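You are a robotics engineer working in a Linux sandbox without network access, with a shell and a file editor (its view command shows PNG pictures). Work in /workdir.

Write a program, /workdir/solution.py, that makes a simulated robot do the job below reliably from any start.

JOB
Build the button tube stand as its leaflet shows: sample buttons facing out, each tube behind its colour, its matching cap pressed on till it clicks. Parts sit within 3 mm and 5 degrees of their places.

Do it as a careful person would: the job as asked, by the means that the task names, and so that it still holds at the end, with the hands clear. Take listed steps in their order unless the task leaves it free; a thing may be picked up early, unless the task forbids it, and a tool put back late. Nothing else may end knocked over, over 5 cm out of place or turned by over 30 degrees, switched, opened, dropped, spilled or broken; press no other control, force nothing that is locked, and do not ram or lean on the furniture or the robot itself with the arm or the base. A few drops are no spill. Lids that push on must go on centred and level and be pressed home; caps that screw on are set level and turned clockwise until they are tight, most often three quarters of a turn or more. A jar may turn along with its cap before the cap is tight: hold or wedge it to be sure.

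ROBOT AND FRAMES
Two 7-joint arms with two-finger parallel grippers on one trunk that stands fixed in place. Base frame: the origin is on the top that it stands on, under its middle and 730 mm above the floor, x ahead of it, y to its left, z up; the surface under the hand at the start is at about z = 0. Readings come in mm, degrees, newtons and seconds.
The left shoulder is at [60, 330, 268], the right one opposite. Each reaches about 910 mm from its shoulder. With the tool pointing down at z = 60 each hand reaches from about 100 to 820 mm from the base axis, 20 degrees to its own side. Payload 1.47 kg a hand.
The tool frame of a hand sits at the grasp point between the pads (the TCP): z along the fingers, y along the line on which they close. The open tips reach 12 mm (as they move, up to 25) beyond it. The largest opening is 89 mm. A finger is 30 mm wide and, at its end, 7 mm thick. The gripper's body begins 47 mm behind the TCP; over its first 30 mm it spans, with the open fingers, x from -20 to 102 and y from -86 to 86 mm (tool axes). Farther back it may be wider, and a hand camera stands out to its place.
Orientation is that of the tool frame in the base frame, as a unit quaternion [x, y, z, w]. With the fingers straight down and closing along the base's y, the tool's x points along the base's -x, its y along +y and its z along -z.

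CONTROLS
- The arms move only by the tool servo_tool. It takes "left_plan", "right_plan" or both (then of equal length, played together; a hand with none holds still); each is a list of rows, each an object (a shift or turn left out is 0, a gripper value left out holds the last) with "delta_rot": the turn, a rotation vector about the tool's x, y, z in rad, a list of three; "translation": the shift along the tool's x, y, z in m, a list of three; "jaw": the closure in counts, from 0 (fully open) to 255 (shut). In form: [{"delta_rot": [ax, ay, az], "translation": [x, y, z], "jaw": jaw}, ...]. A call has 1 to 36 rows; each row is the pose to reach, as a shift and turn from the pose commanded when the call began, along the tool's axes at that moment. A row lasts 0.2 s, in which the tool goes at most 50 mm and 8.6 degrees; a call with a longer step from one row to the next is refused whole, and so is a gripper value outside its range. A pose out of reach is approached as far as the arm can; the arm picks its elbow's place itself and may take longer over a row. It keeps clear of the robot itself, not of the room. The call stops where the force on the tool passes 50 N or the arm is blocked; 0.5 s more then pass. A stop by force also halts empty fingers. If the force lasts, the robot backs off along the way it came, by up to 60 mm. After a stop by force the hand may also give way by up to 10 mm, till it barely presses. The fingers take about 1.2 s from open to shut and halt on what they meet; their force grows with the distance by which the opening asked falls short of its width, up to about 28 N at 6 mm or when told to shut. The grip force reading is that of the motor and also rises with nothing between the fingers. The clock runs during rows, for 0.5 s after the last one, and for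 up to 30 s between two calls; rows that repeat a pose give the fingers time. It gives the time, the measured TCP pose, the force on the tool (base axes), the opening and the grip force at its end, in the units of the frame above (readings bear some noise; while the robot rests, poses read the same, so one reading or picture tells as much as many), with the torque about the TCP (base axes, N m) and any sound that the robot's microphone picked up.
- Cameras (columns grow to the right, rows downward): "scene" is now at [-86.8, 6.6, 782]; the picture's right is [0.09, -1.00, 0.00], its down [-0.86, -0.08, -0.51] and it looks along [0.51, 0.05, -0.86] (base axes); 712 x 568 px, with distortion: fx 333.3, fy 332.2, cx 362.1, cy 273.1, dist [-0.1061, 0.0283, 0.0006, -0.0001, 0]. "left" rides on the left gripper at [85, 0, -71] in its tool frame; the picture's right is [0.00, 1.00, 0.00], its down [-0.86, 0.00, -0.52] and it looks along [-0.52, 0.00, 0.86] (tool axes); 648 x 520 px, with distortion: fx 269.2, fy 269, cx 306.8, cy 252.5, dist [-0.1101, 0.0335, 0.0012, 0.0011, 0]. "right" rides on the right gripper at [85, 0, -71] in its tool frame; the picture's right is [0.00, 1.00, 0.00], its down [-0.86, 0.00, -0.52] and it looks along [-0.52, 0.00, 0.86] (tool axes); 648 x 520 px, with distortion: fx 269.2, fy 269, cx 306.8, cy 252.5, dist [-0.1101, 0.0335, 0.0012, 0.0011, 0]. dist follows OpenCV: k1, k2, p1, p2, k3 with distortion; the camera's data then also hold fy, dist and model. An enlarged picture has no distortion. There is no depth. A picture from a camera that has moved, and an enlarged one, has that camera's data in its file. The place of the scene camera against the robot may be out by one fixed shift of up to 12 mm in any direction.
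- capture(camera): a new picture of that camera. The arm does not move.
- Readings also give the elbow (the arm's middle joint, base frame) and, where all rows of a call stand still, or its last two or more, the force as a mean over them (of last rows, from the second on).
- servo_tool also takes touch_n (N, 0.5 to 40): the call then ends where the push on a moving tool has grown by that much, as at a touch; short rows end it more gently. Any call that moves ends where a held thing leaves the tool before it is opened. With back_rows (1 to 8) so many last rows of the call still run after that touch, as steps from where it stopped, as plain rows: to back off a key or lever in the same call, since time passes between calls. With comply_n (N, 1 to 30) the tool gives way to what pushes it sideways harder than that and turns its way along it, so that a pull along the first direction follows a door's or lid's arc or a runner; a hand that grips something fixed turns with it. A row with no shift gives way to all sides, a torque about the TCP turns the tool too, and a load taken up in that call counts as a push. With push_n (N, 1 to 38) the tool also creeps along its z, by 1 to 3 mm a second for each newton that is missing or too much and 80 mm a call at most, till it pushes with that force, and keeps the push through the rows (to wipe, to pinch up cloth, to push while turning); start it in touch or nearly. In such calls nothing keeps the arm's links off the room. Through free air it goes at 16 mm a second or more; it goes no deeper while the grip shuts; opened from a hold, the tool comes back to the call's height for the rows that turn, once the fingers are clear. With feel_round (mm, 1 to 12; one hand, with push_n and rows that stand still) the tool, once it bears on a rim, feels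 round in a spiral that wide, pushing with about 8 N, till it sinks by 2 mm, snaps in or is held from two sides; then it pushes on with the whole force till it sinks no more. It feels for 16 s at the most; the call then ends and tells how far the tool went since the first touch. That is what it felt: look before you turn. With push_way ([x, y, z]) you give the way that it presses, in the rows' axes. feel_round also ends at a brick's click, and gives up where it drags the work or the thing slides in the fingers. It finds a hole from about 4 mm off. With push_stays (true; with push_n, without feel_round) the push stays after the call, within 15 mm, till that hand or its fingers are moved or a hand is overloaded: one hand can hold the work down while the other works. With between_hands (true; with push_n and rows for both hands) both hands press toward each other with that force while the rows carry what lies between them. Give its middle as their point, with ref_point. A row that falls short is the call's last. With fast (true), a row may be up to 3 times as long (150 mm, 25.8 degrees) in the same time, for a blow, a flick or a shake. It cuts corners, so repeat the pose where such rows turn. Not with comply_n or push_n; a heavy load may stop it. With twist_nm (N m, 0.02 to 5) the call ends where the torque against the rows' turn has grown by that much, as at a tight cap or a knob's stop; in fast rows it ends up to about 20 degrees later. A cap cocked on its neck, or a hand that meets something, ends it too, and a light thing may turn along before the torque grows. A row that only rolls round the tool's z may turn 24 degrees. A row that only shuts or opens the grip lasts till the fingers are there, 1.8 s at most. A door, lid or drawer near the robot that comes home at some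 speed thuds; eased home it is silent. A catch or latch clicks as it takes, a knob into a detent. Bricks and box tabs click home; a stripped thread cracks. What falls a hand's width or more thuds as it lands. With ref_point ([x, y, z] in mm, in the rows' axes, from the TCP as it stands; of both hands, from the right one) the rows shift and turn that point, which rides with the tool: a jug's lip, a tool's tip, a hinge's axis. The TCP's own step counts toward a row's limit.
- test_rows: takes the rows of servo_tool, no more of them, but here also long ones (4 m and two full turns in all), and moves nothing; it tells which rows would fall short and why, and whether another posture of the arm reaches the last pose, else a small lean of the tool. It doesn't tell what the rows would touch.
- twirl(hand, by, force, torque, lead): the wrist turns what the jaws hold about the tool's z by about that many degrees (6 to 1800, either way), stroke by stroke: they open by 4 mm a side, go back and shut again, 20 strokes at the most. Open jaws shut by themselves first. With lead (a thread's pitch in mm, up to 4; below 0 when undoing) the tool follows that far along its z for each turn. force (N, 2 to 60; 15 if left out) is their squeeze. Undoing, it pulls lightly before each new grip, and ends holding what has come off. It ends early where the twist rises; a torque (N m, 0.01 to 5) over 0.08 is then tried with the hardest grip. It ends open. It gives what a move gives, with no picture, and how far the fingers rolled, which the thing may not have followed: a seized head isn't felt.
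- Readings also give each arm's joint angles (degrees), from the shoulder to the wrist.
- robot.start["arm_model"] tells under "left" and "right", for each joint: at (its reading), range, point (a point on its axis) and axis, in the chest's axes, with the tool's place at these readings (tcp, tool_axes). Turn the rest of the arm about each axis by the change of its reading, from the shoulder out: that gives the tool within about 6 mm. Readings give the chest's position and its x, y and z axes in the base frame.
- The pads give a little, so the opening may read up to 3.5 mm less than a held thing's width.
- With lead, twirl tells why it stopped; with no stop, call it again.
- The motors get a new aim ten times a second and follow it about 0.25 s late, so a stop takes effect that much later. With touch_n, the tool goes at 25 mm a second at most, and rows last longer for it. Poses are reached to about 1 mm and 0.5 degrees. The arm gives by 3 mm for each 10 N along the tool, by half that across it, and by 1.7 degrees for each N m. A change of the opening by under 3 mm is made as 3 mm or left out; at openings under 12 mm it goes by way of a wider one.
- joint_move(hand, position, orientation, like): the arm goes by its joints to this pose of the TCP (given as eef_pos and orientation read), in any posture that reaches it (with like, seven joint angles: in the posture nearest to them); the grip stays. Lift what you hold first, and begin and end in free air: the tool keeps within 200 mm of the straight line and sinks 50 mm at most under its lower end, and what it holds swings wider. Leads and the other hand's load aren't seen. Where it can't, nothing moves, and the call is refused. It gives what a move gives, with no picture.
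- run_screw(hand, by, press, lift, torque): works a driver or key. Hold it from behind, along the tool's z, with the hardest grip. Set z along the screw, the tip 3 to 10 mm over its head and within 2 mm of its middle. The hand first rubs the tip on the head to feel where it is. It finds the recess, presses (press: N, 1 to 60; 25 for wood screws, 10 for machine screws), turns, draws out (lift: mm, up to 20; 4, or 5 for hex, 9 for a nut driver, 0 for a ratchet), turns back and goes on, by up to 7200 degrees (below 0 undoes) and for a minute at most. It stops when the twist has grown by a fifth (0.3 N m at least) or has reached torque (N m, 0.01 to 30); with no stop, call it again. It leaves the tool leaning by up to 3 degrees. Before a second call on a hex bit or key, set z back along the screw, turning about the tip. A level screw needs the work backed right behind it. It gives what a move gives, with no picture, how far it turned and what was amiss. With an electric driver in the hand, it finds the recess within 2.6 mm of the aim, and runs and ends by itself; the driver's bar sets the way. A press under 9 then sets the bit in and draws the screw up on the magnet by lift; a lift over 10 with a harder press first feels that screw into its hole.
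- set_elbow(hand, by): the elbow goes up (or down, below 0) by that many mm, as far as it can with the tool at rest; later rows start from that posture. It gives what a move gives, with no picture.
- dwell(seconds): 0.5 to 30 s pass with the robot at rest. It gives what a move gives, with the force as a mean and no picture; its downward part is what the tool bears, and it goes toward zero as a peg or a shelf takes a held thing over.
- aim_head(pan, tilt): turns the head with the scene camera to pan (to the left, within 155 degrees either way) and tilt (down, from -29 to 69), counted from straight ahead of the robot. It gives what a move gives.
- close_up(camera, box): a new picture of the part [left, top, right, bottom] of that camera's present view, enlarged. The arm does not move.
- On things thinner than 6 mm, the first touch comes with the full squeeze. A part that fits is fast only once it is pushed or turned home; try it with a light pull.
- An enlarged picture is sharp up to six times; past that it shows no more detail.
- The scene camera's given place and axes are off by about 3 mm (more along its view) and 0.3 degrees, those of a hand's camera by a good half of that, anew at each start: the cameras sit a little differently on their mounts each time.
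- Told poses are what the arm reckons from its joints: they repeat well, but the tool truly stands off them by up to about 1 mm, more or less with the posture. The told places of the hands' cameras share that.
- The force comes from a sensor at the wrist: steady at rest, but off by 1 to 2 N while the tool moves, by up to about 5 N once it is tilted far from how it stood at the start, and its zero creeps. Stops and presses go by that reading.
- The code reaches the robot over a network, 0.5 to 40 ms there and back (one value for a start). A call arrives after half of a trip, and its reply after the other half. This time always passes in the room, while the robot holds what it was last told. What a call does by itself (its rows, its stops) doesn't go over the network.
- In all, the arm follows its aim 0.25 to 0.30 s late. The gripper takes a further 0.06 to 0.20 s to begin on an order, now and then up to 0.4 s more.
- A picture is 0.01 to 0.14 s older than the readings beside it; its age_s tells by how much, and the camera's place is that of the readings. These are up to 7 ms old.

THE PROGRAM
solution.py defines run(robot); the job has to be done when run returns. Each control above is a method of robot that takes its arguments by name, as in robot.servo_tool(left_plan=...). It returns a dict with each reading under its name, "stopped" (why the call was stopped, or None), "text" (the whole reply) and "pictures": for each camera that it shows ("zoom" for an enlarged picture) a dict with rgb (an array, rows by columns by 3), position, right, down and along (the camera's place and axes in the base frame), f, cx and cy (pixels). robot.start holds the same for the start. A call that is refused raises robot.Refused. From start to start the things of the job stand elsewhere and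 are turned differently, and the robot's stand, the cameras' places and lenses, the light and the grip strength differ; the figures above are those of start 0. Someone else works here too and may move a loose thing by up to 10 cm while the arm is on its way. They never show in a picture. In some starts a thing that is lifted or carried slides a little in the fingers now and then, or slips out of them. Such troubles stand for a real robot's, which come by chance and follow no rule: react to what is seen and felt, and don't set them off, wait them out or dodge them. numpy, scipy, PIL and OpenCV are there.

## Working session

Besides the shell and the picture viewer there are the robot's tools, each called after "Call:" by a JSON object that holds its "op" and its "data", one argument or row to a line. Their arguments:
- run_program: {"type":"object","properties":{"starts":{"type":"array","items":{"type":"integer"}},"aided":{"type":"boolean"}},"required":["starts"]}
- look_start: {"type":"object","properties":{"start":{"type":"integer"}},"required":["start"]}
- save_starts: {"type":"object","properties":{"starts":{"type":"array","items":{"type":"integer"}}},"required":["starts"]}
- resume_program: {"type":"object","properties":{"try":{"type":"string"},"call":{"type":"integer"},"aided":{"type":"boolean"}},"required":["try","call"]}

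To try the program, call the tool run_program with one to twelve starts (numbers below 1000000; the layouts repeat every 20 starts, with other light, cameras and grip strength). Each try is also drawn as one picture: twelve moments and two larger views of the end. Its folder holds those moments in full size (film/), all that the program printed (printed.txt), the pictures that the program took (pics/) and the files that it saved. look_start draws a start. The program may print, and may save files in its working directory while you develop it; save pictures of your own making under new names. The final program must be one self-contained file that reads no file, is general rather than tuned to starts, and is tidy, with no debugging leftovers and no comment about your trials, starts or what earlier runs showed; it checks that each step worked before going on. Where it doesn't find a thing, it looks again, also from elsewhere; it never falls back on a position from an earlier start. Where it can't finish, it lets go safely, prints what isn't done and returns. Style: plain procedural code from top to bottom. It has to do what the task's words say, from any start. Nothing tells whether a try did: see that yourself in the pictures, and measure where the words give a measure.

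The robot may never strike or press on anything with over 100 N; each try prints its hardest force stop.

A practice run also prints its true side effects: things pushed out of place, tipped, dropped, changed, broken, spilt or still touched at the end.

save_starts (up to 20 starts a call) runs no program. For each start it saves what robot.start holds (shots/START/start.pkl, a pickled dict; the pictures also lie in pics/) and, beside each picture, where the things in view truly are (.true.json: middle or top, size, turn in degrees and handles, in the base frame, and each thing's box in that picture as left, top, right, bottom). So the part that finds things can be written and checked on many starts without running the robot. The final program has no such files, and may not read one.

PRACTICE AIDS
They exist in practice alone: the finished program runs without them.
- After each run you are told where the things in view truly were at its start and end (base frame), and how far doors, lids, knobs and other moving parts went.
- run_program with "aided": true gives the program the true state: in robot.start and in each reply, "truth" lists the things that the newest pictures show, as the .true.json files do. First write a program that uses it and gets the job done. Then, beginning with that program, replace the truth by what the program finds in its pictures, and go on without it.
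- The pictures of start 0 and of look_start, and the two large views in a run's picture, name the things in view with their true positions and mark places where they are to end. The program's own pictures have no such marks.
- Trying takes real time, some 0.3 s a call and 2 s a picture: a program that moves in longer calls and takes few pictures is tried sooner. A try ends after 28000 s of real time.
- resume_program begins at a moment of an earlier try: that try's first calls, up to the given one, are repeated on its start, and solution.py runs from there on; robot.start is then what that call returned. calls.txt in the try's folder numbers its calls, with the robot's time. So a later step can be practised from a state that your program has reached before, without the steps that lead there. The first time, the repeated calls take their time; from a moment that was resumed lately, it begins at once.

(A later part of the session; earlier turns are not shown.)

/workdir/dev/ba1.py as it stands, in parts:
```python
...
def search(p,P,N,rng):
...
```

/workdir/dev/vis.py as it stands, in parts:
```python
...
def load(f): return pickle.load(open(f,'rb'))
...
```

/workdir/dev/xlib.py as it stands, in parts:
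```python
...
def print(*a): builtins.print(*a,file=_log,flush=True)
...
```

Call:
{"op": "run_program", "data": {
  "starts": [2,3,4,5,7,8,9,11,12,13,14,15],
  "aided": true
}}

```text
start 2: the program ran to its end; ended at 433 s after 278 calls; force stops 0; side effects: none; picture: runs/012_start2/film.png
truly, at the start (base frame, mm): holed plate middle [355.0, 0.0, 26.0], turned -90.0 degrees; sample strip middle [438.0, 0.0, 31.0], turned -90.0 degrees; end piece middle [220.0, 245.0, 45.0], turned -90.0 degrees; end piece middle [220.0, -245.0, 45.0], turned -90.0 degrees; orange button tube middle [365.0, 295.0, 54.0], turned -90.0 degrees; pink button tube middle [300.0, 225.0, 54.0], turned -90.0 degrees; purple button tube middle [430.0, 295.0, 54.0], turned -90.0 degrees; blue button tube middle [300.0, 365.0, 54.0], turned -90.0 degrees; teal button tube middle [365.0, 365.0, 54.0], turned -90.0 degrees; white button tube middle [300.0, 295.0, 54.0], turned -90.0 degrees; black button tube middle [365.0, 225.0, 54.0], turned -90.0 degrees; orange tube cap middle [319.0, -309.0, 19.0], turned 88.0 degrees; pink tube cap middle [365.0, -365.0, 19.0], turned -90.0 degrees; purple tube cap middle [365.0, -225.0, 19.0], turned -90.0 degrees; blue tube cap middle [441.0, -290.0, 19.0], turned 115.0 degrees; teal tube cap middle [300.0, -225.0, 19.0], turned -90.0 degrees
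truly, at the end (base frame, mm): holed plate middle [252.0, -3.0, 78.0], turned -88.0 degrees; sample strip middle [204.0, -7.0, 41.0], turned -87.0 degrees; end piece middle [245.0, 149.0, 56.0], turned -88.0 degrees; end piece middle [259.0, -156.0, 56.0], turned -87.0 degrees; orange button tube middle [247.0, 116.0, 64.0], turned -68.0 degrees; pink button tube middle [249.0, 76.0, 64.0], turned -88.0 degrees; purple button tube middle [250.0, 36.0, 64.0], turned -88.0 degrees; blue button tube middle [252.0, -4.0, 64.0], turned -88.0 degrees; teal button tube middle [255.0, -44.0, 64.0], turned -87.0 degrees; white button tube middle [256.0, -84.0, 64.0], turned -87.0 degrees; black button tube middle [257.0, -124.0, 64.0], turned -72.0 degrees; orange tube cap middle [247.0, 116.0, 107.0], turned -31.0 degrees; pink tube cap middle [249.0, 76.0, 107.0], turned -88.0 degrees; purple tube cap middle [250.0, 36.0, 107.0], turned -87.0 degrees; blue tube cap middle [252.0, -4.0, 107.0], turned 117.0 degrees; teal tube cap middle [255.0, -44.0, 107.0], turned -87.0 degrees

start 3: the program ran to its end; ended at 362 s after 242 calls; force stops 0; side effects: none; picture: runs/012_start3/film.png
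truly, at the start (base frame, mm): holed plate middle [355.0, 0.0, 26.0], turned -90.0 degrees; sample strip middle [438.0, 0.0, 31.0], turned -90.0 degrees; end piece middle [220.0, 245.0, 45.0], turned -90.0 degrees; end piece middle [220.0, -245.0, 45.0], turned -90.0 degrees; orange button tube middle [365.0, 295.0, 54.0], turned -90.0 degrees; pink button tube middle [300.0, 225.0, 54.0], turned -90.0 degrees; purple button tube middle [430.0, 295.0, 54.0], turned -90.0 degrees; blue button tube middle [300.0, 365.0, 54.0], turned -90.0 degrees; teal button tube middle [365.0, 365.0, 54.0], turned -90.0 degrees; white button tube middle [300.0, 295.0, 54.0], turned -90.0 degrees; black button tube middle [365.0, 225.0, 54.0], turned -90.0 degrees; orange tube cap middle [300.0, -295.0, 19.0], turned -90.0 degrees; pink tube cap middle [365.0, -365.0, 19.0], turned -90.0 degrees; purple tube cap middle [365.0, -225.0, 19.0], turned -90.0 degrees; blue tube cap middle [430.0, -295.0, 19.0], turned -90.0 degrees; teal tube cap middle [286.0, -207.0, 19.0], turned -18.0 degrees
truly, at the end (base frame, mm): holed plate middle [254.0, -1.0, 78.0], turned -90.0 degrees; sample strip middle [205.0, -1.0, 41.0], turned -90.0 degrees; end piece middle [254.0, 152.0, 56.0], turned -90.0 degrees; end piece middle [253.0, -154.0, 56.0], turned -90.0 degrees; orange button tube middle [255.0, 119.0, 64.0], turned -90.0 degrees; pink button tube middle [253.0, 79.0, 64.0], turned -88.0 degrees; purple button tube middle [254.0, 39.0, 64.0], turned -91.0 degrees; blue button tube middle [253.0, -1.0, 64.0], turned -92.0 degrees; teal button tube middle [254.0, -40.0, 64.0], turned -89.0 degrees; white button tube middle [254.0, -81.0, 64.0], turned -90.0 degrees; black button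 tube middle [254.0, -121.0, 64.0], turned -90.0 degrees; orange tube cap middle [255.0, 119.0, 107.0], turned -90.0 degrees; pink tube cap middle [253.0, 79.0, 107.0], turned -90.0 degrees; purple tube cap middle [254.0, 39.0, 107.0], turned -91.0 degrees; blue tube cap middle [253.0, -1.0, 107.0], turned -92.0 degrees; teal tube cap middle [254.0, -41.0, 107.0], turned -17.0 degrees

start 4: the program ran to its end; ended at 353 s after 244 calls; force stops 0; side effects: none; picture: runs/012_start4/film.png
truly, at the start (base frame, mm): holed plate middle [355.0, 0.0, 26.0], turned -90.0 degrees; sample strip middle [438.0, 0.0, 31.0], turned -90.0 degrees; end piece middle [220.0, 245.0, 45.0], turned -90.0 degrees; end piece middle [220.0, -245.0, 45.0], turned -90.0 degrees; orange button tube middle [365.0, 295.0, 54.0], turned -90.0 degrees; pink button tube middle [300.0, 225.0, 54.0], turned -90.0 degrees; purple button tube middle [430.0, 295.0, 54.0], turned -90.0 degrees; blue button tube middle [300.0, 365.0, 54.0], turned -90.0 degrees; teal button tube middle [365.0, 365.0, 54.0], turned -90.0 degrees; white button tube middle [300.0, 295.0, 54.0], turned -90.0 degrees; black button tube middle [365.0, 225.0, 54.0], turned -90.0 degrees; orange tube cap middle [300.0, -295.0, 19.0], turned -90.0 degrees; pink tube cap middle [365.0, -365.0, 19.0], turned -90.0 degrees; purple tube cap middle [365.0, -211.0, 19.0], turned 109.0 degrees; blue tube cap middle [430.0, -295.0, 19.0], turned -90.0 degrees; teal tube cap middle [300.0, -225.0, 19.0], turned -90.0 degrees
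truly, at the end (base frame, mm): holed plate middle [253.0, 0.0, 78.0], turned -90.0 degrees; sample strip middle [204.0, -1.0, 41.0], turned -90.0 degrees; end piece middle [253.0, 152.0, 56.0], turned -90.0 degrees; end piece middle [253.0, -154.0, 56.0], turned -90.0 degrees; orange button tube middle [253.0, 119.0, 64.0], turned -82.0 degrees; pink button tube middle [252.0, 79.0, 64.0], turned -90.0 degrees; purple button tube middle [253.0, 39.0, 64.0], turned -92.0 degrees; blue button tube middle [253.0, -1.0, 64.0], turned -89.0 degrees; teal button tube middle [253.0, -41.0, 64.0], turned -90.0 degrees; white button tube middle [253.0, -81.0, 64.0], turned -90.0 degrees; black button tube middle [253.0, -121.0, 64.0], turned -90.0 degrees; orange tube cap middle [253.0, 119.0, 107.0], turned -89.0 degrees; pink tube cap middle [252.0, 79.0, 107.0], turned -90.0 degrees; purple tube cap middle [253.0, 39.0, 107.0], turned 105.0 degrees; blue tube cap middle [253.0, -1.0, 107.0], turned -139.0 degrees; teal tube cap middle [253.0, -41.0, 107.0], turned -90.0 degrees

start 5: the program ran to its end; ended at 368 s after 253 calls; force stops 0; side effects: none; picture: runs/012_start5/film.png
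truly, at the start (base frame, mm): holed plate middle [405.0, 50.0, 26.0], turned -90.0 degrees; sample strip middle [488.0, 50.0, 31.0], turned -90.0 degrees; end piece middle [270.0, 295.0, 45.0], turned -90.0 degrees; end piece middle [270.0, -195.0, 45.0], turned -90.0 degrees; orange button tube middle [415.0, 345.0, 54.0], turned -90.0 degrees; pink button tube middle [350.0, 275.0, 54.0], turned -90.0 degrees; purple button tube middle [480.0, 345.0, 54.0], turned -90.0 degrees; blue button tube middle [350.0, 415.0, 54.0], turned -90.0 degrees; teal button tube middle [415.0, 415.0, 54.0], turned -90.0 degrees; white button tube middle [350.0, 345.0, 54.0], turned -90.0 degrees; black button tube middle [415.0, 275.0, 54.0], turned -90.0 degrees; orange tube cap middle [364.0, -242.0, 19.0], turned -116.0 degrees; pink tube cap middle [415.0, -315.0, 19.0], turned -90.0 degrees; purple tube cap middle [415.0, -175.0, 19.0], turned -90.0 degrees; blue tube cap middle [470.0, -234.0, 19.0], turned 103.0 degrees; teal tube cap middle [350.0, -175.0, 19.0], turned -90.0 degrees
truly, at the end (base frame, mm): holed plate middle [303.0, 49.0, 78.0], turned -90.0 degrees; sample strip middle [254.0, 48.0, 41.0], turned -90.0 degrees; end piece middle [302.0, 201.0, 56.0], turned -90.0 degrees; end piece middle [303.0, -105.0, 56.0], turned -90.0 degrees; orange button tube middle [302.0, 168.0, 64.0], turned -90.0 degrees; pink button tube middle [303.0, 128.0, 64.0], turned 150.0 degrees; purple button tube middle [302.0, 88.0, 64.0], turned -91.0 degrees; blue button tube middle [302.0, 48.0, 64.0], turned -90.0 degrees; teal button tube middle [303.0, 8.0, 64.0], turned -90.0 degrees; white button tube middle [303.0, -32.0, 64.0], turned -90.0 degrees; black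 button tube middle [303.0, -72.0, 64.0], turned -89.0 degrees; orange tube cap middle [302.0, 168.0, 107.0], turned -176.0 degrees; pink tube cap middle [303.0, 128.0, 107.0], turned -90.0 degrees; purple tube cap middle [302.0, 88.0, 107.0], turned -90.0 degrees; blue tube cap middle [302.0, 48.0, 107.0], turned 43.0 degrees; teal tube cap middle [303.0, 8.0, 107.0], turned -90.0 degrees

start 7: the program ran to its end; ended at 445 s after 254 calls; force stops 0; side effects: none; picture: runs/012_start7/film.png
truly, at the start (base frame, mm): holed plate middle [405.0, -150.0, 26.0], turned -90.0 degrees; sample strip middle [488.0, -150.0, 31.0], turned -90.0 degrees; end piece middle [270.0, 95.0, 45.0], turned -90.0 degrees; end piece middle [270.0, -395.0, 45.0], turned -90.0 degrees; orange button tube middle [415.0, 145.0, 54.0], turned -90.0 degrees; pink button tube middle [350.0, 75.0, 54.0], turned -90.0 degrees; purple button tube middle [480.0, 145.0, 54.0], turned -90.0 degrees; blue button tube middle [350.0, 215.0, 54.0], turned -90.0 degrees; teal button tube middle [402.0, 219.0, 54.0], turned 44.0 degrees; white button tube middle [350.0, 145.0, 54.0], turned -90.0 degrees; black button tube middle [415.0, 75.0, 54.0], turned -90.0 degrees; orange tube cap middle [350.0, -445.0, 19.0], turned -90.0 degrees; pink tube cap middle [415.0, -515.0, 19.0], turned -90.0 degrees; purple tube cap middle [415.0, -375.0, 19.0], turned -90.0 degrees; blue tube cap middle [480.0, -445.0, 19.0], turned -90.0 degrees; teal tube cap middle [350.0, -375.0, 19.0], turned -90.0 degrees
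truly, at the end (base frame, mm): holed plate middle [306.0, -153.0, 78.0], turned -92.0 degrees; sample strip middle [258.0, -152.0, 41.0], turned -92.0 degrees; end piece middle [311.0, 0.0, 56.0], turned -92.0 degrees; end piece middle [301.0, -306.0, 56.0], turned -92.0 degrees; orange button tube middle [310.0, -34.0, 64.0], turned -89.0 degrees; pink button tube middle [309.0, -73.0, 64.0], turned -92.0 degrees; purple button tube middle [307.0, -113.0, 64.0], turned -92.0 degrees; blue button tube middle [306.0, -154.0, 64.0], turned -146.0 degrees; teal button tube middle [305.0, -193.0, 64.0], turned 43.0 degrees; white button tube middle [304.0, -233.0, 64.0], turned -91.0 degrees; black button tube middle [302.0, -273.0, 64.0], turned -90.0 degrees; orange tube cap middle [310.0, -34.0, 107.0], turned -94.0 degrees; pink tube cap middle [309.0, -73.0, 107.0], turned -92.0 degrees; purple tube cap middle [307.0, -113.0, 107.0], turned -94.0 degrees; blue tube cap middle [306.0, -154.0, 107.0], turned -92.0 degrees; teal tube cap middle [305.0, -193.0, 107.0], turned -92.0 degrees

start 8: the program ran to its end; ended at 410 s after 257 calls; force stops 0; side effects: none; picture: runs/012_start8/film.png
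truly, at the start (base frame, mm): holed plate middle [355.0, 0.0, 26.0], turned -90.0 degrees; sample strip middle [438.0, 0.0, 31.0], turned -90.0 degrees; end piece middle [220.0, 245.0, 45.0], turned -90.0 degrees; end piece middle [220.0, -245.0, 45.0], turned -90.0 degrees; orange button tube middle [365.0, 295.0, 54.0], turned -90.0 degrees; pink button tube middle [300.0, 225.0, 54.0], turned -90.0 degrees; purple button tube middle [430.0, 295.0, 54.0], turned -90.0 degrees; blue button tube middle [309.0, 371.0, 54.0], turned -36.0 degrees; teal button tube middle [365.0, 365.0, 54.0], turned -90.0 degrees; white button tube middle [300.0, 295.0, 54.0], turned -90.0 degrees; black button tube middle [365.0, 225.0, 54.0], turned -90.0 degrees; orange tube cap middle [300.0, -295.0, 19.0], turned -90.0 degrees; pink tube cap middle [382.0, -350.0, 19.0], turned 99.0 degrees; purple tube cap middle [365.0, -225.0, 19.0], turned -90.0 degrees; blue tube cap middle [448.0, -278.0, 19.0], turned 62.0 degrees; teal tube cap middle [300.0, -225.0, 19.0], turned -90.0 degrees
truly, at the end (base frame, mm): holed plate middle [253.0, -4.0, 78.0], turned -91.0 degrees; sample strip middle [204.0, -4.0, 41.0], turned -91.0 degrees; end piece middle [256.0, 149.0, 56.0], turned -91.0 degrees; end piece middle [250.0, -157.0, 56.0], turned -91.0 degrees; orange button tube middle [255.0, 116.0, 64.0], turned -91.0 degrees; pink button tube middle [254.0, 76.0, 64.0], turned -89.0 degrees; purple button tube middle [254.0, 35.0, 64.0], turned -82.0 degrees; blue button tube middle [252.0, -4.0, 64.0], turned -81.0 degrees; teal button tube middle [251.0, -44.0, 64.0], turned -100.0 degrees; white button tube middle [251.0, -84.0, 64.0], turned -91.0 degrees; black button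 tube middle [250.0, -124.0, 64.0], turned -91.0 degrees; orange tube cap middle [255.0, 116.0, 107.0], turned -91.0 degrees; pink tube cap middle [254.0, 76.0, 107.0], turned 100.0 degrees; purple tube cap middle [254.0, 35.0, 107.0], turned -91.0 degrees; blue tube cap middle [252.0, -4.0, 107.0], turned 61.0 degrees; teal tube cap middle [251.0, -44.0, 107.0], turned -94.0 degrees

start 9: the program ran to its end; ended at 349 s after 241 calls; force stops 0; side effects: none; picture: runs/012_start9/film.png
truly, at the start (base frame, mm): holed plate middle [355.0, 0.0, 26.0], turned -90.0 degrees; sample strip middle [438.0, 0.0, 31.0], turned -90.0 degrees; end piece middle [220.0, 245.0, 45.0], turned -90.0 degrees; end piece middle [220.0, -245.0, 45.0], turned -90.0 degrees; orange button tube middle [365.0, 295.0, 54.0], turned -90.0 degrees; pink button tube middle [300.0, 225.0, 54.0], turned -90.0 degrees; purple button tube middle [430.0, 295.0, 54.0], turned -90.0 degrees; blue button tube middle [300.0, 365.0, 54.0], turned -90.0 degrees; teal button tube middle [365.0, 365.0, 54.0], turned -90.0 degrees; white button tube middle [300.0, 295.0, 54.0], turned -90.0 degrees; black button tube middle [365.0, 225.0, 54.0], turned -90.0 degrees; orange tube cap middle [300.0, -295.0, 19.0], turned -90.0 degrees; pink tube cap middle [365.0, -365.0, 19.0], turned -90.0 degrees; purple tube cap middle [365.0, -225.0, 19.0], turned -90.0 degrees; blue tube cap middle [447.0, -299.0, 19.0], turned -86.0 degrees; teal tube cap middle [300.0, -225.0, 19.0], turned -90.0 degrees
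truly, at the end (base frame, mm): holed plate middle [251.0, -3.0, 78.0], turned -90.0 degrees; sample strip middle [203.0, -4.0, 41.0], turned -90.0 degrees; end piece middle [251.0, 150.0, 56.0], turned -90.0 degrees; end piece middle [251.0, -156.0, 56.0], turned -90.0 degrees; orange button tube middle [250.0, 117.0, 64.0], turned -90.0 degrees; pink button tube middle [252.0, 77.0, 64.0], turned -90.0 degrees; purple button tube middle [251.0, 38.0, 64.0], turned -85.0 degrees; blue button tube middle [252.0, -3.0, 64.0], turned -87.0 degrees; teal button tube middle [251.0, -43.0, 64.0], turned -89.0 degrees; white button tube middle [251.0, -83.0, 64.0], turned -90.0 degrees; black button tube middle [251.0, -123.0, 64.0], turned -90.0 degrees; orange tube cap middle [250.0, 117.0, 107.0], turned -90.0 degrees; pink tube cap middle [252.0, 77.0, 107.0], turned -90.0 degrees; purple tube cap middle [251.0, 38.0, 107.0], turned -90.0 degrees; blue tube cap middle [252.0, -3.0, 107.0], turned -83.0 degrees; teal tube cap middle [251.0, -43.0, 107.0], turned -89.0 degrees

start 11: the program ran to its end; ended at 392 s after 237 calls; force stops 0; side effects: none; picture: runs/012_start11/film.png
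truly, at the start (base frame, mm): holed plate middle [405.0, -200.0, 26.0], turned -90.0 degrees; sample strip middle [488.0, -200.0, 31.0], turned -90.0 degrees; end piece middle [270.0, 45.0, 45.0], turned -90.0 degrees; end piece middle [270.0, -445.0, 45.0], turned -90.0 degrees; orange button tube middle [415.0, 95.0, 54.0], turned -90.0 degrees; pink button tube middle [350.0, 25.0, 54.0], turned -90.0 degrees; purple button tube middle [480.0, 95.0, 54.0], turned -90.0 degrees; blue button tube middle [350.0, 165.0, 54.0], turned -90.0 degrees; teal button tube middle [415.0, 165.0, 54.0], turned -90.0 degrees; white button tube middle [350.0, 95.0, 54.0], turned -90.0 degrees; black button tube middle [415.0, 25.0, 54.0], turned -90.0 degrees; orange tube cap middle [350.0, -495.0, 19.0], turned -90.0 degrees; pink tube cap middle [431.0, -575.0, 19.0], turned 59.0 degrees; purple tube cap middle [415.0, -425.0, 19.0], turned -90.0 degrees; blue tube cap middle [480.0, -495.0, 19.0], turned -90.0 degrees; teal tube cap middle [350.0, -425.0, 19.0], turned -90.0 degrees
truly, at the end (base frame, mm): holed plate middle [306.0, -201.0, 78.0], turned -90.0 degrees; sample strip middle [257.0, -200.0, 41.0], turned -90.0 degrees; end piece middle [306.0, -47.0, 56.0], turned -90.0 degrees; end piece middle [306.0, -353.0, 56.0], turned -90.0 degrees; orange button tube middle [306.0, -80.0, 64.0], turned -92.0 degrees; pink button tube middle [306.0, -120.0, 64.0], turned -92.0 degrees; purple button tube middle [306.0, -160.0, 64.0], turned -91.0 degrees; blue button tube middle [306.0, -201.0, 64.0], turned -90.0 degrees; teal button tube middle [306.0, -241.0, 64.0], turned -90.0 degrees; white button tube middle [306.0, -280.0, 64.0], turned -89.0 degrees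; black button tube middle [306.0, -321.0, 64.0], turned -89.0 degrees; orange tube cap middle [306.0, -80.0, 107.0], turned -92.0 degrees; pink tube cap middle [306.0, -120.0, 107.0], turned 52.0 degrees; purple tube cap middle [306.0, -160.0, 107.0], turned -91.0 degrees; blue tube cap middle [306.0, -201.0, 107.0], turned -90.0 degrees; teal tube cap middle [306.0, -241.0, 107.0], turned -90.0 degrees

start 12: the program ran to its end; ended at 442 s after 250 calls; force stops 0; side effects: none; picture: runs/012_start12/film.png
truly, at the start (base frame, mm): holed plate middle [405.0, -200.0, 26.0], turned -90.0 degrees; sample strip middle [488.0, -200.0, 31.0], turned -90.0 degrees; end piece middle [270.0, 45.0, 45.0], turned -90.0 degrees; end piece middle [270.0, -445.0, 45.0], turned -90.0 degrees; orange button tube middle [415.0, 95.0, 54.0], turned -90.0 degrees; pink button tube middle [350.0, 25.0, 54.0], turned -90.0 degrees; purple button tube middle [480.0, 95.0, 54.0], turned -90.0 degrees; blue button tube middle [350.0, 165.0, 54.0], turned -90.0 degrees; teal button tube middle [415.0, 165.0, 54.0], turned -90.0 degrees; white button tube middle [350.0, 95.0, 54.0], turned -90.0 degrees; black button tube middle [415.0, 25.0, 54.0], turned -90.0 degrees; orange tube cap middle [350.0, -495.0, 19.0], turned -90.0 degrees; pink tube cap middle [415.0, -565.0, 19.0], turned -90.0 degrees; purple tube cap middle [401.0, -430.0, 19.0], turned -167.0 degrees; blue tube cap middle [480.0, -495.0, 19.0], turned -90.0 degrees; teal tube cap middle [345.0, -411.0, 19.0], turned -99.0 degrees
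truly, at the end (base frame, mm): holed plate middle [304.0, -196.0, 78.0], turned -89.0 degrees; sample strip middle [255.0, -197.0, 41.0], turned -89.0 degrees; end piece middle [299.0, -44.0, 56.0], turned -89.0 degrees; end piece middle [307.0, -349.0, 56.0], turned -89.0 degrees; orange button tube middle [300.0, -77.0, 64.0], turned -91.0 degrees; pink button tube middle [302.0, -116.0, 64.0], turned -88.0 degrees; purple button tube middle [302.0, -157.0, 64.0], turned -85.0 degrees; blue button tube middle [303.0, -196.0, 64.0], turned -87.0 degrees; teal button tube middle [304.0, -236.0, 64.0], turned -91.0 degrees; white button tube middle [305.0, -277.0, 64.0], turned -89.0 degrees; black button tube middle [306.0, -317.0, 64.0], turned -89.0 degrees; orange tube cap middle [300.0, -77.0, 108.0], turned -101.0 degrees; pink tube cap middle [302.0, -116.0, 107.0], turned -88.0 degrees; purple tube cap middle [302.0, -157.0, 107.0], turned 167.0 degrees; blue tube cap middle [303.0, -196.0, 107.0], turned -89.0 degrees; teal tube cap middle [304.0, -236.0, 107.0], turned -100.0 degrees

start 13: the program ran to its end; ended at 89 s after 64 calls; force stops 0; side effects: none; picture: runs/012_start13/film.png
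truly, at the start (base frame, mm): holed plate middle [355.0, 0.0, 26.0], turned -90.0 degrees; sample strip middle [438.0, 0.0, 31.0], turned -90.0 degrees; end piece middle [220.0, 245.0, 45.0], turned -90.0 degrees; end piece middle [220.0, -245.0, 45.0], turned -90.0 degrees; orange button tube middle [365.0, 295.0, 54.0], turned -90.0 degrees; pink button tube middle [300.0, 225.0, 54.0], turned -90.0 degrees; purple button tube middle [430.0, 295.0, 54.0], turned -90.0 degrees; blue button tube middle [300.0, 365.0, 54.0], turned -90.0 degrees; teal button tube middle [365.0, 365.0, 54.0], turned -90.0 degrees; white button tube middle [300.0, 295.0, 54.0], turned -90.0 degrees; black button tube middle [365.0, 225.0, 54.0], turned -90.0 degrees; orange tube cap middle [300.0, -295.0, 19.0], turned -90.0 degrees; pink tube cap middle [365.0, -365.0, 19.0], turned -90.0 degrees; purple tube cap middle [374.0, -242.0, 19.0], turned 166.0 degrees; blue tube cap middle [439.0, -284.0, 19.0], turned -36.0 degrees; teal tube cap middle [300.0, -225.0, 19.0], turned -90.0 degrees
truly, at the end (base frame, mm): holed plate middle [252.0, 0.0, 78.0], turned -90.0 degrees; sample strip middle [310.0, 1.0, 28.0], turned -90.0 degrees; end piece middle [252.0, 153.0, 56.0], turned -90.0 degrees; end piece middle [252.0, -153.0, 56.0], turned -90.0 degrees; orange button tube middle [365.0, 295.0, 54.0], turned -90.0 degrees; pink button tube middle [300.0, 225.0, 54.0], turned -90.0 degrees; purple button tube middle [430.0, 295.0, 54.0], turned -90.0 degrees; blue button tube middle [300.0, 365.0, 54.0], turned -90.0 degrees; teal button tube middle [365.0, 365.0, 54.0], turned -90.0 degrees; white button tube middle [300.0, 295.0, 54.0], turned -90.0 degrees; black button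 tube middle [365.0, 225.0, 54.0], turned -90.0 degrees; orange tube cap middle [300.0, -295.0, 19.0], turned -90.0 degrees; pink tube cap middle [365.0, -365.0, 19.0], turned -90.0 degrees; purple tube cap middle [374.0, -242.0, 19.0], turned 166.0 degrees; blue tube cap middle [439.0, -284.0, 19.0], turned -36.0 degrees; teal tube cap middle [300.0, -225.0, 19.0], turned -90.0 degrees

start 14: the program ran to its end; ended at 363 s after 237 calls; force stops 0; side effects: none; picture: runs/012_start14/film.png
truly, at the start (base frame, mm): holed plate middle [355.0, 0.0, 26.0], turned -90.0 degrees; sample strip middle [438.0, 0.0, 31.0], turned -90.0 degrees; end piece middle [220.0, 245.0, 45.0], turned -90.0 degrees; end piece middle [220.0, -245.0, 45.0], turned -90.0 degrees; orange button tube middle [365.0, 295.0, 54.0], turned -90.0 degrees; pink button tube middle [300.0, 225.0, 54.0], turned -90.0 degrees; purple button tube middle [430.0, 295.0, 54.0], turned -90.0 degrees; blue button tube middle [312.0, 365.0, 54.0], turned 165.0 degrees; teal button tube middle [380.0, 384.0, 54.0], turned -56.0 degrees; white button tube middle [300.0, 295.0, 54.0], turned -90.0 degrees; black button tube middle [365.0, 225.0, 54.0], turned -90.0 degrees; orange tube cap middle [300.0, -295.0, 19.0], turned -90.0 degrees; pink tube cap middle [365.0, -365.0, 19.0], turned -90.0 degrees; purple tube cap middle [365.0, -225.0, 19.0], turned -90.0 degrees; blue tube cap middle [430.0, -295.0, 19.0], turned -90.0 degrees; teal tube cap middle [300.0, -225.0, 19.0], turned -90.0 degrees
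truly, at the end (base frame, mm): holed plate middle [253.0, 1.0, 78.0], turned -90.0 degrees; sample strip middle [204.0, 1.0, 41.0], turned -90.0 degrees; end piece middle [253.0, 154.0, 56.0], turned -90.0 degrees; end piece middle [253.0, -152.0, 56.0], turned -90.0 degrees; orange button tube middle [253.0, 121.0, 64.0], turned -90.0 degrees; pink button tube middle [253.0, 80.0, 64.0], turned -90.0 degrees; purple button tube middle [253.0, 41.0, 64.0], turned -90.0 degrees; blue button tube middle [253.0, 1.0, 64.0], turned 177.0 degrees; teal button tube middle [253.0, -39.0, 64.0], turned -57.0 degrees; white button tube middle [253.0, -79.0, 64.0], turned -90.0 degrees; black button tube middle [253.0, -119.0, 64.0], turned -91.0 degrees; orange tube cap middle [253.0, 121.0, 107.0], turned -90.0 degrees; pink tube cap middle [253.0, 80.0, 107.0], turned -90.0 degrees; purple tube cap middle [253.0, 41.0, 107.0], turned -89.0 degrees; blue tube cap middle [253.0, 1.0, 107.0], turned -89.0 degrees; teal tube cap middle [253.0, -39.0, 107.0], turned -91.0 degrees

start 15: the program ran to its end; ended at 373 s after 242 calls; force stops 0; side effects: none; picture: runs/012_start15/film.png
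truly, at the start (base frame, mm): holed plate middle [355.0, 0.0, 26.0], turned -90.0 degrees; sample strip middle [438.0, 0.0, 31.0], turned -90.0 degrees; end piece middle [220.0, 245.0, 45.0], turned -90.0 degrees; end piece middle [220.0, -245.0, 45.0], turned -90.0 degrees; orange button tube middle [365.0, 295.0, 54.0], turned -90.0 degrees; pink button tube middle [300.0, 225.0, 54.0], turned -90.0 degrees; purple button tube middle [430.0, 295.0, 54.0], turned -90.0 degrees; blue button tube middle [300.0, 365.0, 54.0], turned -90.0 degrees; teal button tube middle [365.0, 365.0, 54.0], turned -90.0 degrees; white button tube middle [300.0, 295.0, 54.0], turned -90.0 degrees; black button tube middle [365.0, 225.0, 54.0], turned -90.0 degrees; orange tube cap middle [300.0, -295.0, 19.0], turned -90.0 degrees; pink tube cap middle [365.0, -365.0, 19.0], turned -90.0 degrees; purple tube cap middle [373.0, -222.0, 19.0], turned -117.0 degrees; blue tube cap middle [441.0, -310.0, 19.0], turned -9.0 degrees; teal tube cap middle [300.0, -225.0, 19.0], turned -90.0 degrees
truly, at the end (base frame, mm): holed plate middle [254.0, -1.0, 78.0], turned -90.0 degrees; sample strip middle [205.0, -2.0, 41.0], turned -90.0 degrees; end piece middle [253.0, 152.0, 56.0], turned -90.0 degrees; end piece middle [254.0, -154.0, 56.0], turned -90.0 degrees; orange button tube middle [253.0, 119.0, 64.0], turned -90.0 degrees; pink button tube middle [254.0, 78.0, 64.0], turned -80.0 degrees; purple button tube middle [253.0, 39.0, 64.0], turned -89.0 degrees; blue button tube middle [253.0, -1.0, 64.0], turned -92.0 degrees; teal button tube middle [254.0, -41.0, 64.0], turned -81.0 degrees; white button tube middle [253.0, -81.0, 64.0], turned -90.0 degrees; black button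 tube middle [253.0, -120.0, 64.0], turned -90.0 degrees; orange tube cap middle [253.0, 119.0, 107.0], turned -89.0 degrees; pink tube cap middle [254.0, 78.0, 107.0], turned -89.0 degrees; purple tube cap middle [253.0, 39.0, 107.0], turned -116.0 degrees; blue tube cap middle [253.0, -1.0, 107.0], turned -12.0 degrees; teal tube cap middle [254.0, -41.0, 107.0], turned -89.0 degrees
```

```bash
cd /workdir; for d in runs/012_*; do echo; echo "#### $d"; grep -E '!!|== pick' $d/log.txt | cut -c1-200 | grep -B1 '!!' | grep -v '^--'; done
```

```text
#### runs/012_start11

#### runs/012_start12
== pick black button tube right 0
   !! SLID black button tube [0.39 0.31 8.3 ] 1

#### runs/012_start13
== pick sample strip left 0
   !! LOST? sample strip stopped in row 7 (left hand): the held thing left the tool; the commanded pose is now the measured one thud
== pick sample strip left 0
   !! LYING sample strip {'name': 'sample strip', 'centre': [310.0, 1.0, 28.0], 'size': [280.0, 11.0, 44.0], 'yaw': -90.0, 'tilt': 73, 'foot_top_z': [16.0, 39.0]}

#### runs/012_start14

#### runs/012_start15

#### runs/012_start2
== pick sample strip left 0
   !! moved end0 [250.0, 151.0, 56.0] -> [245.0, 150.0, 56.0] -87.0 0
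   !! moved end1 [253.0, -154.0, 56.0] -> [259.0, -156.0, 56.0] -87.0 0
== pick orange button tube left 0
   !! LOST? orange button tube stopped in row 7 (left hand): the held thing left the tool; the commanded pose is now the measured one thud
== pick black button tube left 0
   !! LOST? black button tube stopped in row 6 (left hand): the held thing left the tool; the commanded pose is now the measured one thud

#### runs/012_start3

#### runs/012_start4
== pick blue tube cap right 0
   !! missed

#### runs/012_start5
== pick pink button tube left 0
   !! LOST? pink button tube stopped in row 4 (left hand): the held thing left the tool; the commanded pose is now the measured one thud

#### runs/012_start7
== pick holed plate right 0
   !! moved end0 [303.0, 4.0, 56.0] -> [308.0, -2.0, 56.0] -92.0 0
== pick blue button tube left 0
   !! moved tube stand base [np.float64(293.5052209927191), np.float64(-153.1460557014245), np.float64(56.0)] -> [293.0, -153.0, 21.0] -92.0 0
== pick purple button tube left 0
   !! moved tube stand base [np.float64(293.5052209927191), np.float64(-153.1460557014245), np.float64(56.0)] -> [293.0, -153.0, 21.0] -92.0 0
== pick pink button tube left 0
   !! moved tube stand base [np.float64(293.5052209927191), np.float64(-153.1460557014245), np.float64(56.0)] -> [293.0, -153.0, 21.0] -92.0 0
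== pick orange button tube left 0
   !! moved tube stand base [np.float64(293.5052209927191), np.float64(-153.1460557014245), np.float64(56.0)] -> [293.0, -153.0, 21.0] -92.0 0
== pick black button tube right 0
   !! moved tube stand base [np.float64(293.5052209927191), np.float64(-153.1460557014245), np.float64(56.0)] -> [293.0, -153.0, 21.0] -92.0 0
== pick white button tube right 0
   !! moved tube stand base [np.float64(293.5052209927191), np.float64(-153.1460557014245), np.float64(56.0)] -> [293.0, -153.0, 21.0] -92.0 0
== pick teal button tube left 0
   !! moved tube stand base [np.float64(293.5052209927191), np.float64(-153.1460557014245), np.float64(56.0)] -> [293.0, -153.0, 21.0] -92.0 0
== pick blue tube cap right 0
   !! moved tube stand base [np.float64(293.5052209927191), np.float64(-153.1460557014245), np.float64(56.0)] -> [293.0, -153.0, 21.0] -92.0 0
== pick purple tube cap right 0
   !! moved tube stand base [np.float64(294.0064026639638), np.float64(-153.60805237463933), np.float64(56.0)] -> [293.0, -153.0, 21.0] -92.0 0
== pick teal tube cap right 0
   !! moved tube stand base [np.float64(294.0064446836013), np.float64(-153.10676867815087), np.float64(56.0)] -> [294.0, -153.0, 21.0] -92.0 0

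#### runs/012_start8
== pick sample strip left 0
   !! LOST? sample strip stopped in row 5 (left hand): the held thing left the tool; the commanded pose is now the measured one None
== pick orange button tube left 0
   !! SLID orange button tube [ 2.37  0.29 -0.  ] 0

#### runs/012_start9
```

```bash
cd /workdir; for s in 13 2 5 8; do echo "#### $s"; grep -B3 -A2 'LOST' runs/012_start$s/log.txt | sed 's/ M \[[^]]*\]//; s/ J \[[^]]*\] E \[[^]]*\]//' | cut -c1-175; done; echo; grep -B9 -A1 'SLID' runs/012_start12/log.txt | sed 's/ M \[[^]]*\]//; s/ J \[[^]]*\] E \[[^]]*\]//' | cut -c1-150; for d in runs/011_* runs/012_*; do echo $d; grep inhand $d/log.txt | python3 -c "
import sys,re
for l in sys.stdin:
    m=re.search(r'at (.*) \[(.*)\] yaw (\S+) tilt (\S+)',l); n=m[1]; v=[float(x) for x in m[2].split()]
    z={'end':31,'pla':13,'str':25,'but':46,'cap':16.5}[[k for k in('end','pla','str','but','cap') if k in n][0]]
    if abs(v[0])>1.4 or abs(v[2]-z)>1.4 or int(m[4])>0: print('   ',n,v,round(v[2]-z,1),'tilt',m[4])
"; done
```

```text
#### 13
l 81.1  at [437.2  -0.3  55.5] [-0.08 -0.24 90.32] F [-0.3, 0.0, 0.4] w 10.5 28.1  
l 82.7 [438.   0. 150.] at [437.8   0.8 150.2] [-0.24  0.24 90.32] F [-0.1, -0.2, -0.4] w 10.5 28.3  
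l 84.6 [203.8   0.  150. ] at [280.3   1.4 150.4] [ 0.08 -0.08 89.84] F [-0.1, -0.2, 0.1] w 0.0 20.6 stopped in row 7 (left hand): the held thing left the tool; the commanded 
   !! LOST? sample strip stopped in row 7 (left hand): the held thing left the tool; the commanded pose is now the measured one thud
l 86.1  at [280.4   1.2 150.5] [ 0.24 -0.24 89.84] F [-0.1, -0.3, 0.2] w 0.0 21.1  
    {'name': 'sample strip', 'centre': [310.0, 1.0, 28.0], 'size': [280.0, 11.0, 44.0], 'yaw': -90.0, 'tilt': 73, 'foot_top_z': [16.0, 39.0]}
#### 2
l 190.6  at [364.5 295.3  99.2] [ 0.   -0.32 89.68] F [0.1, -0.1, 0.9] w 28.1 24.7  
l 192.4 [365. 295. 210.] at [365.  294.7 210.2] [-0.24  0.08 90.16] F [0.3, -0.2, -0.4] w 28.1 24.9  
l 194.2 [246.5 115.9 210. ] at [264.8 144.6 210.3] [-0.41 -0.07 92.11] F [0.1, 0.0, 0.1] w 0.0 15.4 stopped in row 7 (left hand): the held thing left the tool; the commanded p
   !! LOST? orange button tube stopped in row 7 (left hand): the held thing left the tool; the commanded pose is now the measured one thud
l 195.7  at [264.7 144.6 210.2] [-0.33 -0.16 92.11] F [0.1, 0.0, 0.4] w 0.0 19.7  
    {'name': 'orange button tube', 'centre': [298.0, 193.0, 54.0], 'size': [28.0, 28.0, 90.0], 'yaw': -78.0, 'tilt': 0, 'foot_top_z': [9.0, 99.0]}
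--
l 236.9  at [365.4 225.   99.8] [-0.4  -0.08 89.6 ] F [0.2, -0.1, 0.2] w 28.1 25.3  
l 238.6 [365. 225. 210.] at [364.9 225.7 210.9] [ 0.    0.   90.16] F [0.3, 0.0, -0.2] w 28.1 24.6  
l 240.2 [ 257.5 -123.9  210. ] at [319.7  77.2 210. ] [-0.08  0.08 91.13] F [0.3, -0.5, 0.2] w 0.0 18.6 stopped in row 6 (left hand): the held thing left the tool; the command
   !! LOST? black button tube stopped in row 6 (left hand): the held thing left the tool; the commanded pose is now the measured one thud
l 241.7  at [319.7  77.2 210.1] [-0.08  0.24 91.13] F [0.3, -0.1, 0.1] w 0.0 20.1  
    {'name': 'black button tube', 'centre': [339.0, 135.0, 54.0], 'size': [28.0, 28.0, 90.0], 'yaw': -74.0, 'tilt': 0, 'foot_top_z': [9.0, 99.0]}
#### 5
l 135.3  at [349.7 274.6 100.3] [-0.24 -0.08 89.84] F [-0.4, 0.2, 0.2] w 27.9 27.7  
l 137.1 [350. 275. 210.] at [349.  275.4 209.9] [ 0.   -0.16 89.92] F [-0.2, 0.4, -0.4] w 27.9 27.6  
l 138.2 [302. 128. 210.] at [323.3 189.3 210.3] [-0.16 -0.16 90.08] F [0.3, 0.2, 0.1] w 0.0 15.3 stopped in row 4 (left hand): the held thing left the tool; the commanded pose
   !! LOST? pink button tube stopped in row 4 (left hand): the held thing left the tool; the commanded pose is now the measured one thud
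l 139.8  at [323.3 189.3 210.2] [-0.08 -0.24 90.08] F [0.1, 0.6, -0.2] w 0.0 23.0  
    {'name': 'pink button tube', 'centre': [340.0, 240.0, 54.0], 'size': [28.0, 28.0, 90.0], 'yaw': -65.0, 'tilt': 0, 'foot_top_z': [9.0, 99.0]}
#### 8
l 100.3 [438.   0.  56.] at [437.7   0.7  56.2] [ 0.16 -0.   90.16] F [0.4, 0.3, 0.3] w 30.5 0.1  
l 101.7  at [437.5   0.4  56. ] [-0.41 -0.08 90.16] F [0.8, 0.3, 0.1] w 10.5 28.4  
l 103.0 [438.   0. 150.] at [438.6  -0.  140.5] [-0.08  0.08 90.16] F [0.1, -0.1, 0.4] w 0.0 20.9 stopped in row 5 (left hand): the held thing left the tool; the commanded pos
   !! LOST? sample strip stopped in row 5 (left hand): the held thing left the tool; the commanded pose is now the measured one None
l 104.6  at [438.4   0.2 140.8] [ 0.16 -0.   90.16] F [0.6, 0.2, 0.2] w 0.0 21.0  
    {'name': 'sample strip', 'centre': [438.0, 0.0, 31.0], 'size': [280.0, 11.0, 44.0], 'yaw': -90.0, 'tilt': 0, 'foot_top_z': [9.0, 53.0]}

r 273.7 [415.  25. 220.] at [415.7  25.2 219.9] [ 0.24  0.08 89.84] F [-0.4, 0.1, -0.3] w 42.5 0.1  
r 274.7 [415.  25. 150.] at [415.2  25.  151. ] [-0.16  0.   90.  ] F [-0.4, 0.1, 0.0] w 42.5 0.0  
r 275.5 [415.  25. 132.] at [414.3  24.7 130.9] [-0.08  0.08 90.16] F [-0.5, 0.0, -0.1] w 42.5 0.2  
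r 277.3 [415.  25. 100.] at [414.9  25.4 100.6] [-0.16  0.   90.  ] F [-0.4, 0.0, 0.0] w 42.5 0.0  
r 278.7  at [414.9  25.5 100.5] [-0.16  0.   90.  ] F [-0.4, -0.1, 0.1] w 28.1 28.1  
r 280.5 [415.  25. 210.] at [416.   23.9 210.4] [ 0.24 -0.24 90.  ] F [-0.4, 0.1, -0.8] w 28.1 27.4  
r 283.6 [ 305.2 -317.   210. ] at [ 304.7 -316.8  209.5] [ 0.16 -0.   91.13] F [-0.2, -0.2, -0.5] w 28.1 28.0  
r 284.4 [ 305.2 -317.   184.5] at [ 305.3 -316.6  184.8] [ 0.    0.   91.62] F [-0.5, 0.2, -0.9] w 28.1 28.2  
   inhand at black button tube [ 0.39  0.31 54.8 ] yaw -88.0 tilt 1
   !! SLID black button tube [0.39 0.31 8.3 ] 1
r 288.0  at [ 305.4 -316.6  119. ] [-0.4   0.25 91.62] F [-0.2, -0.1, 0.8] w 28.1 27.6 stopped in row 4 (right hand): the force on the tool changed by
runs/011_start1
    end0 [0.48, -0.26, 31.1] 0.1 tilt 1
    sample strip [0.8, -0.2, 24.9] -0.1 tilt 1
    purple button tube [0.52, -0.34, 45.2] -0.8 tilt 1
    pink button tube [-1.24, -0.04, 45.5] -0.5 tilt 1
    orange button tube [0.14, 0.16, 45.8] -0.2 tilt 1
    white button tube [0.87, -1.2, 46.1] 0.1 tilt 1
    teal button tube [-0.84, -0.23, 45.7] -0.3 tilt 1
    black tube cap [174.95, -113.58, 135.39] 118.9 tilt 0
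runs/011_start10
    blue button tube [-0.33, -0.64, 45.5] -0.5 tilt 1
    purple button tube [0.06, -0.03, 46.3] 0.3 tilt 1
    pink button tube [-0.61, -0.44, 45.1] -0.9 tilt 1
    black button tube [-0.76, 0.87, 46.3] 0.3 tilt 1
    black tube cap [174.74, -112.2, 135.49] 119.0 tilt 0
    white tube cap [284.64, -49.11, 135.37] 118.9 tilt 0
runs/011_start6
    sample strip [0.27, -0.5, 24.6] -0.4 tilt 1
    pink button tube [0.54, -0.76, 45.5] -0.5 tilt 1
    black button tube [-0.74, 0.06, 45.7] -0.3 tilt 1
    white button tube [-1.97, 0.7, 45.81] -0.2 tilt 1
    orange tube cap [0.84, -0.25, 16.0] -0.5 tilt 1
    black tube cap [0.11, -0.24, 15.7] -0.8 tilt 1
runs/012_start11
    sample strip [-0.46, -0.19, 25.2] 0.2 tilt 1
    blue button tube [0.0, 0.47, 46.4] 0.4 tilt 1
    purple button tube [-0.27, -1.0, 46.0] 0.0 tilt 1
    pink button tube [-0.63, -0.43, 46.9] 0.9 tilt 1
    white button tube [0.3, -0.23, 46.5] 0.5 tilt 1
    teal button tube [0.67, -0.5, 45.7] -0.3 tilt 1
    blue tube cap [0.23, 0.22, 15.9] -0.6 tilt 1
    pink tube cap [0.26, 0.6, 14.7] -1.8 tilt 0
runs/012_start12
    black button tube [0.39, 0.31, 54.8] 8.8 tilt 1
    white button tube [-0.17, 0.26, 46.4] 0.4 tilt 1
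    teal button tube [-0.37, 0.15, 46.0] 0.0 tilt 1
    purple tube cap [-0.68, 0.11, 16.2] -0.3 tilt 1
    teal tube cap [-0.3, -0.56, 15.7] -0.8 tilt 1
runs/012_start13
runs/012_start14
    end1 [-0.04, -0.14, 31.5] 0.5 tilt 1
    holed plate [-0.43, 0.03, 12.1] -0.9 tilt 1
    sample strip [-0.36, 0.43, 24.4] -0.6 tilt 1
    purple button tube [-1.2, -0.07, 46.71] 0.7 tilt 1
    pink button tube [-0.67, 0.46, 46.7] 0.7 tilt 1
    orange button tube [-1.83, 0.1, 46.3] 0.3 tilt 0
    teal button tube [-0.03, -0.37, 46.4] 0.4 tilt 1
    purple tube cap [-0.66, 0.65, 16.51] 0.0 tilt 1
runs/012_start15
    end1 [-0.2, -0.01, 30.9] -0.1 tilt 1
    sample strip [0.63, 0.1, 23.8] -1.2 tilt 1
    black button tube [-0.4, -0.33, 46.6] 0.6 tilt 1
    orange tube cap [0.98, 0.42, 16.3] -0.2 tilt 1
runs/012_start2
    end1 [0.02, -0.11, 31.3] 0.3 tilt 1
    purple button tube [0.52, 0.26, 46.5] 0.5 tilt 1
    purple tube cap [0.87, 0.54, 16.3] -0.2 tilt 1
runs/012_start3
    end0 [0.4, 0.25, 31.5] 0.5 tilt 1
    end1 [0.45, -0.55, 31.19] 0.2 tilt 1
    pink button tube [0.27, -0.28, 45.2] -0.8 tilt 1
    teal button tube [0.16, -0.04, 45.7] -0.3 tilt 1
    purple tube cap [-0.02, -0.62, 15.6] -0.9 tilt 1
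    teal tube cap [0.47, -0.58, 16.5] 0.0 tilt 1
runs/012_start4
    sample strip [-0.43, -0.54, 24.5] -0.5 tilt 1
    purple button tube [0.57, 0.1, 46.3] 0.3 tilt 1
    pink tube cap [0.41, -0.65, 16.8] 0.3 tilt 1
runs/012_start5
    sample strip [0.1, -0.5, 24.1] -0.9 tilt 1
    blue button tube [-0.21, -0.56, 44.4] -1.6 tilt 1
    purple button tube [-0.3, -0.53, 46.8] 0.8 tilt 1
    pink button tube [-0.23, -0.2, 46.5] 0.5 tilt 1
    orange button tube [1.27, 0.0, 45.7] -0.3 tilt 1
    black button tube [0.74, 0.0, 45.7] -0.3 tilt 1
    white button tube [0.37, 0.17, 46.3] 0.3 tilt 1
    orange tube cap [1.43, 0.58, 15.8] -0.7 tilt 0
runs/012_start7
    end1 [0.6, 0.13, 31.1] 0.1 tilt 1
    black button tube [-0.78, 0.14, 44.81] -1.2 tilt 1
    pink tube cap [-0.16, -0.09, 15.1] -1.4 tilt 0
    orange tube cap [-1.82, -0.75, 16.8] 0.3 tilt 0
    teal tube cap [-0.07, 0.23, 16.1] -0.4 tilt 1
runs/012_start8
    end0 [-0.1, -0.48, 31.2] 0.2 tilt 1
    blue button tube [-0.99, 0.45, 46.8] 0.8 tilt 1
    purple button tube [1.86, -0.13, 46.1] 0.1 tilt 0
    pink button tube [-0.1, -0.39, 45.4] -0.6 tilt 1
    orange button tube [2.37, 0.29, 45.7] -0.3 tilt 0
runs/012_start9
    sample strip [0.17, -0.67, 25.2] 0.2 tilt 1
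    blue button tube [0.63, -0.37, 46.4] 0.4 tilt 1
    white button tube [0.66, 0.4, 45.7] -0.3 tilt 1
    teal button tube [0.97, 0.21, 45.8] -0.2 tilt 1
    blue tube cap [-0.36, 0.3, 15.8] -0.7 tilt 1
    purple tube cap [0.89, -0.18, 15.69] -0.8 tilt 1
    pink tube cap [0.5, 0.66, 16.3] -0.2 tilt 1
```

```bash
cd /workdir; ls runs/012_start3 | tr '\n' ' '; python3 - <<'E'
import pickle,glob,numpy as np
from PIL import Image
d='runs/012_start3/'
fs=['runs/004_start0/f0.pkl']+[glob.glob(d+'*'+k+'*')[0] for k in ['002_survey','003_survey','end0_hover','holed_plate_hover','sample_strip_hover','white_button_tube_hover','black_tube_over','blue_cap_over']]
M=Image.new('RGB',(648*3,520*3))
for k,f in enumerate(fs):
    p=pickle.load(open(f,'rb')); M.paste(Image.fromarray(p['rgb']),((k%3)*648,(k//3)*520))
    print(f,p['f'],p['cx'],p['cy'],np.round(np.array([p['right'],p['down'],p['along']])@p['R'],3).tolist())
M.save('v.png')
E
```

```text
001_scene.pkl 002_survey.pkl 003_survey.pkl 004_end0_hover.pkl 005_end0_over.pkl 006_end1_hover.pkl 007_end1_over.pkl 008_holed_plate_hover.pkl 009_plate_over.pkl 010_sample_strip_hover.pkl 011_strip_over.pkl 012_strip_low.pkl 013_blue_button_tube_hover.pkl 014_blue_tube_over.pkl 015_purple_button_tube_hover.pkl 016_purple_tube_over.pkl 017_pink_button_tube_hover.pkl 018_pink_tube_over.pkl 019_orange_button_tube_hover.pkl 020_orange_tube_over.pkl 021_black_button_tube_hover.pkl 022_black_tube_over.pkl 023_white_button_tube_hover.pkl 024_white_tube_over.pkl 025_teal_button_tube_hover.pkl 026_teal_tube_over.pkl 027_blue_tube_cap_hover.pkl 028_blue_cap_over.pkl 029_purple_tube_cap_hover.pkl 030_purple_cap_over.pkl 031_pink_tube_cap_hover.pkl 032_pink_cap_over.pkl 033_orange_tube_cap_hover.pkl 034_orange_cap_over.pkl 035_teal_tube_cap_hover.pkl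 036_teal_cap_over.pkl 037_final.pkl 038_final_s.pkl calls.txt film film.png log.txt pics printed.txt solution.py runs/004_start0/f0.pkl 497.8 318.8 5.5 [[0.001, 1.0, 0.0], [-0.856, 0.001, -0.518], [-0.518, 0.0, 0.856]]
runs/012_start3/002_survey.pkl 269.2 306.8 252.5 [[-0.001, 1.0, 0.002], [-0.856, 0.0, -0.518], [-0.518, -0.002, 0.856]]
runs/012_start3/003_survey.pkl 269.2 306.8 252.5 [[-0.002, 1.0, 0.001], [-0.856, -0.002, -0.518], [-0.518, -0.002, 0.856]]
runs/012_start3/004_end0_hover.pkl 764.7 324.3 316.9 [[-0.001, 1.0, 0.002], [-0.855, 0.0, -0.518], [-0.518, -0.003, 0.855]]
runs/012_start3/008_holed_plate_hover.pkl 264.6 325.1 274.3 [[-0.001, 1.0, 0.001], [-0.856, -0.001, -0.517], [-0.517, -0.001, 0.856]]
runs/012_start3/010_sample_strip_hover.pkl 264.6 324.9 274.2 [[-0.002, 1.0, 0.001], [-0.855, -0.001, -0.518], [-0.518, -0.002, 0.855]]
runs/012_start3/023_white_button_tube_hover.pkl 639.4 321.8 310.6 [[-0.001, 1.0, -0.0], [-0.855, -0.0, -0.518], [-0.518, -0.0, 0.855]]
runs/012_start3/022_black_tube_over.pkl 548.3 326.0 208.7 [[-0.002, 1.0, 0.0], [-0.855, -0.002, -0.518], [-0.518, -0.001, 0.855]]
runs/012_start3/028_blue_cap_over.pkl 841.0 313.4 113.4 [[-0.002, 1.0, -0.0], [-0.856, -0.002, -0.516], [-0.516, -0.001, 0.856]]
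```

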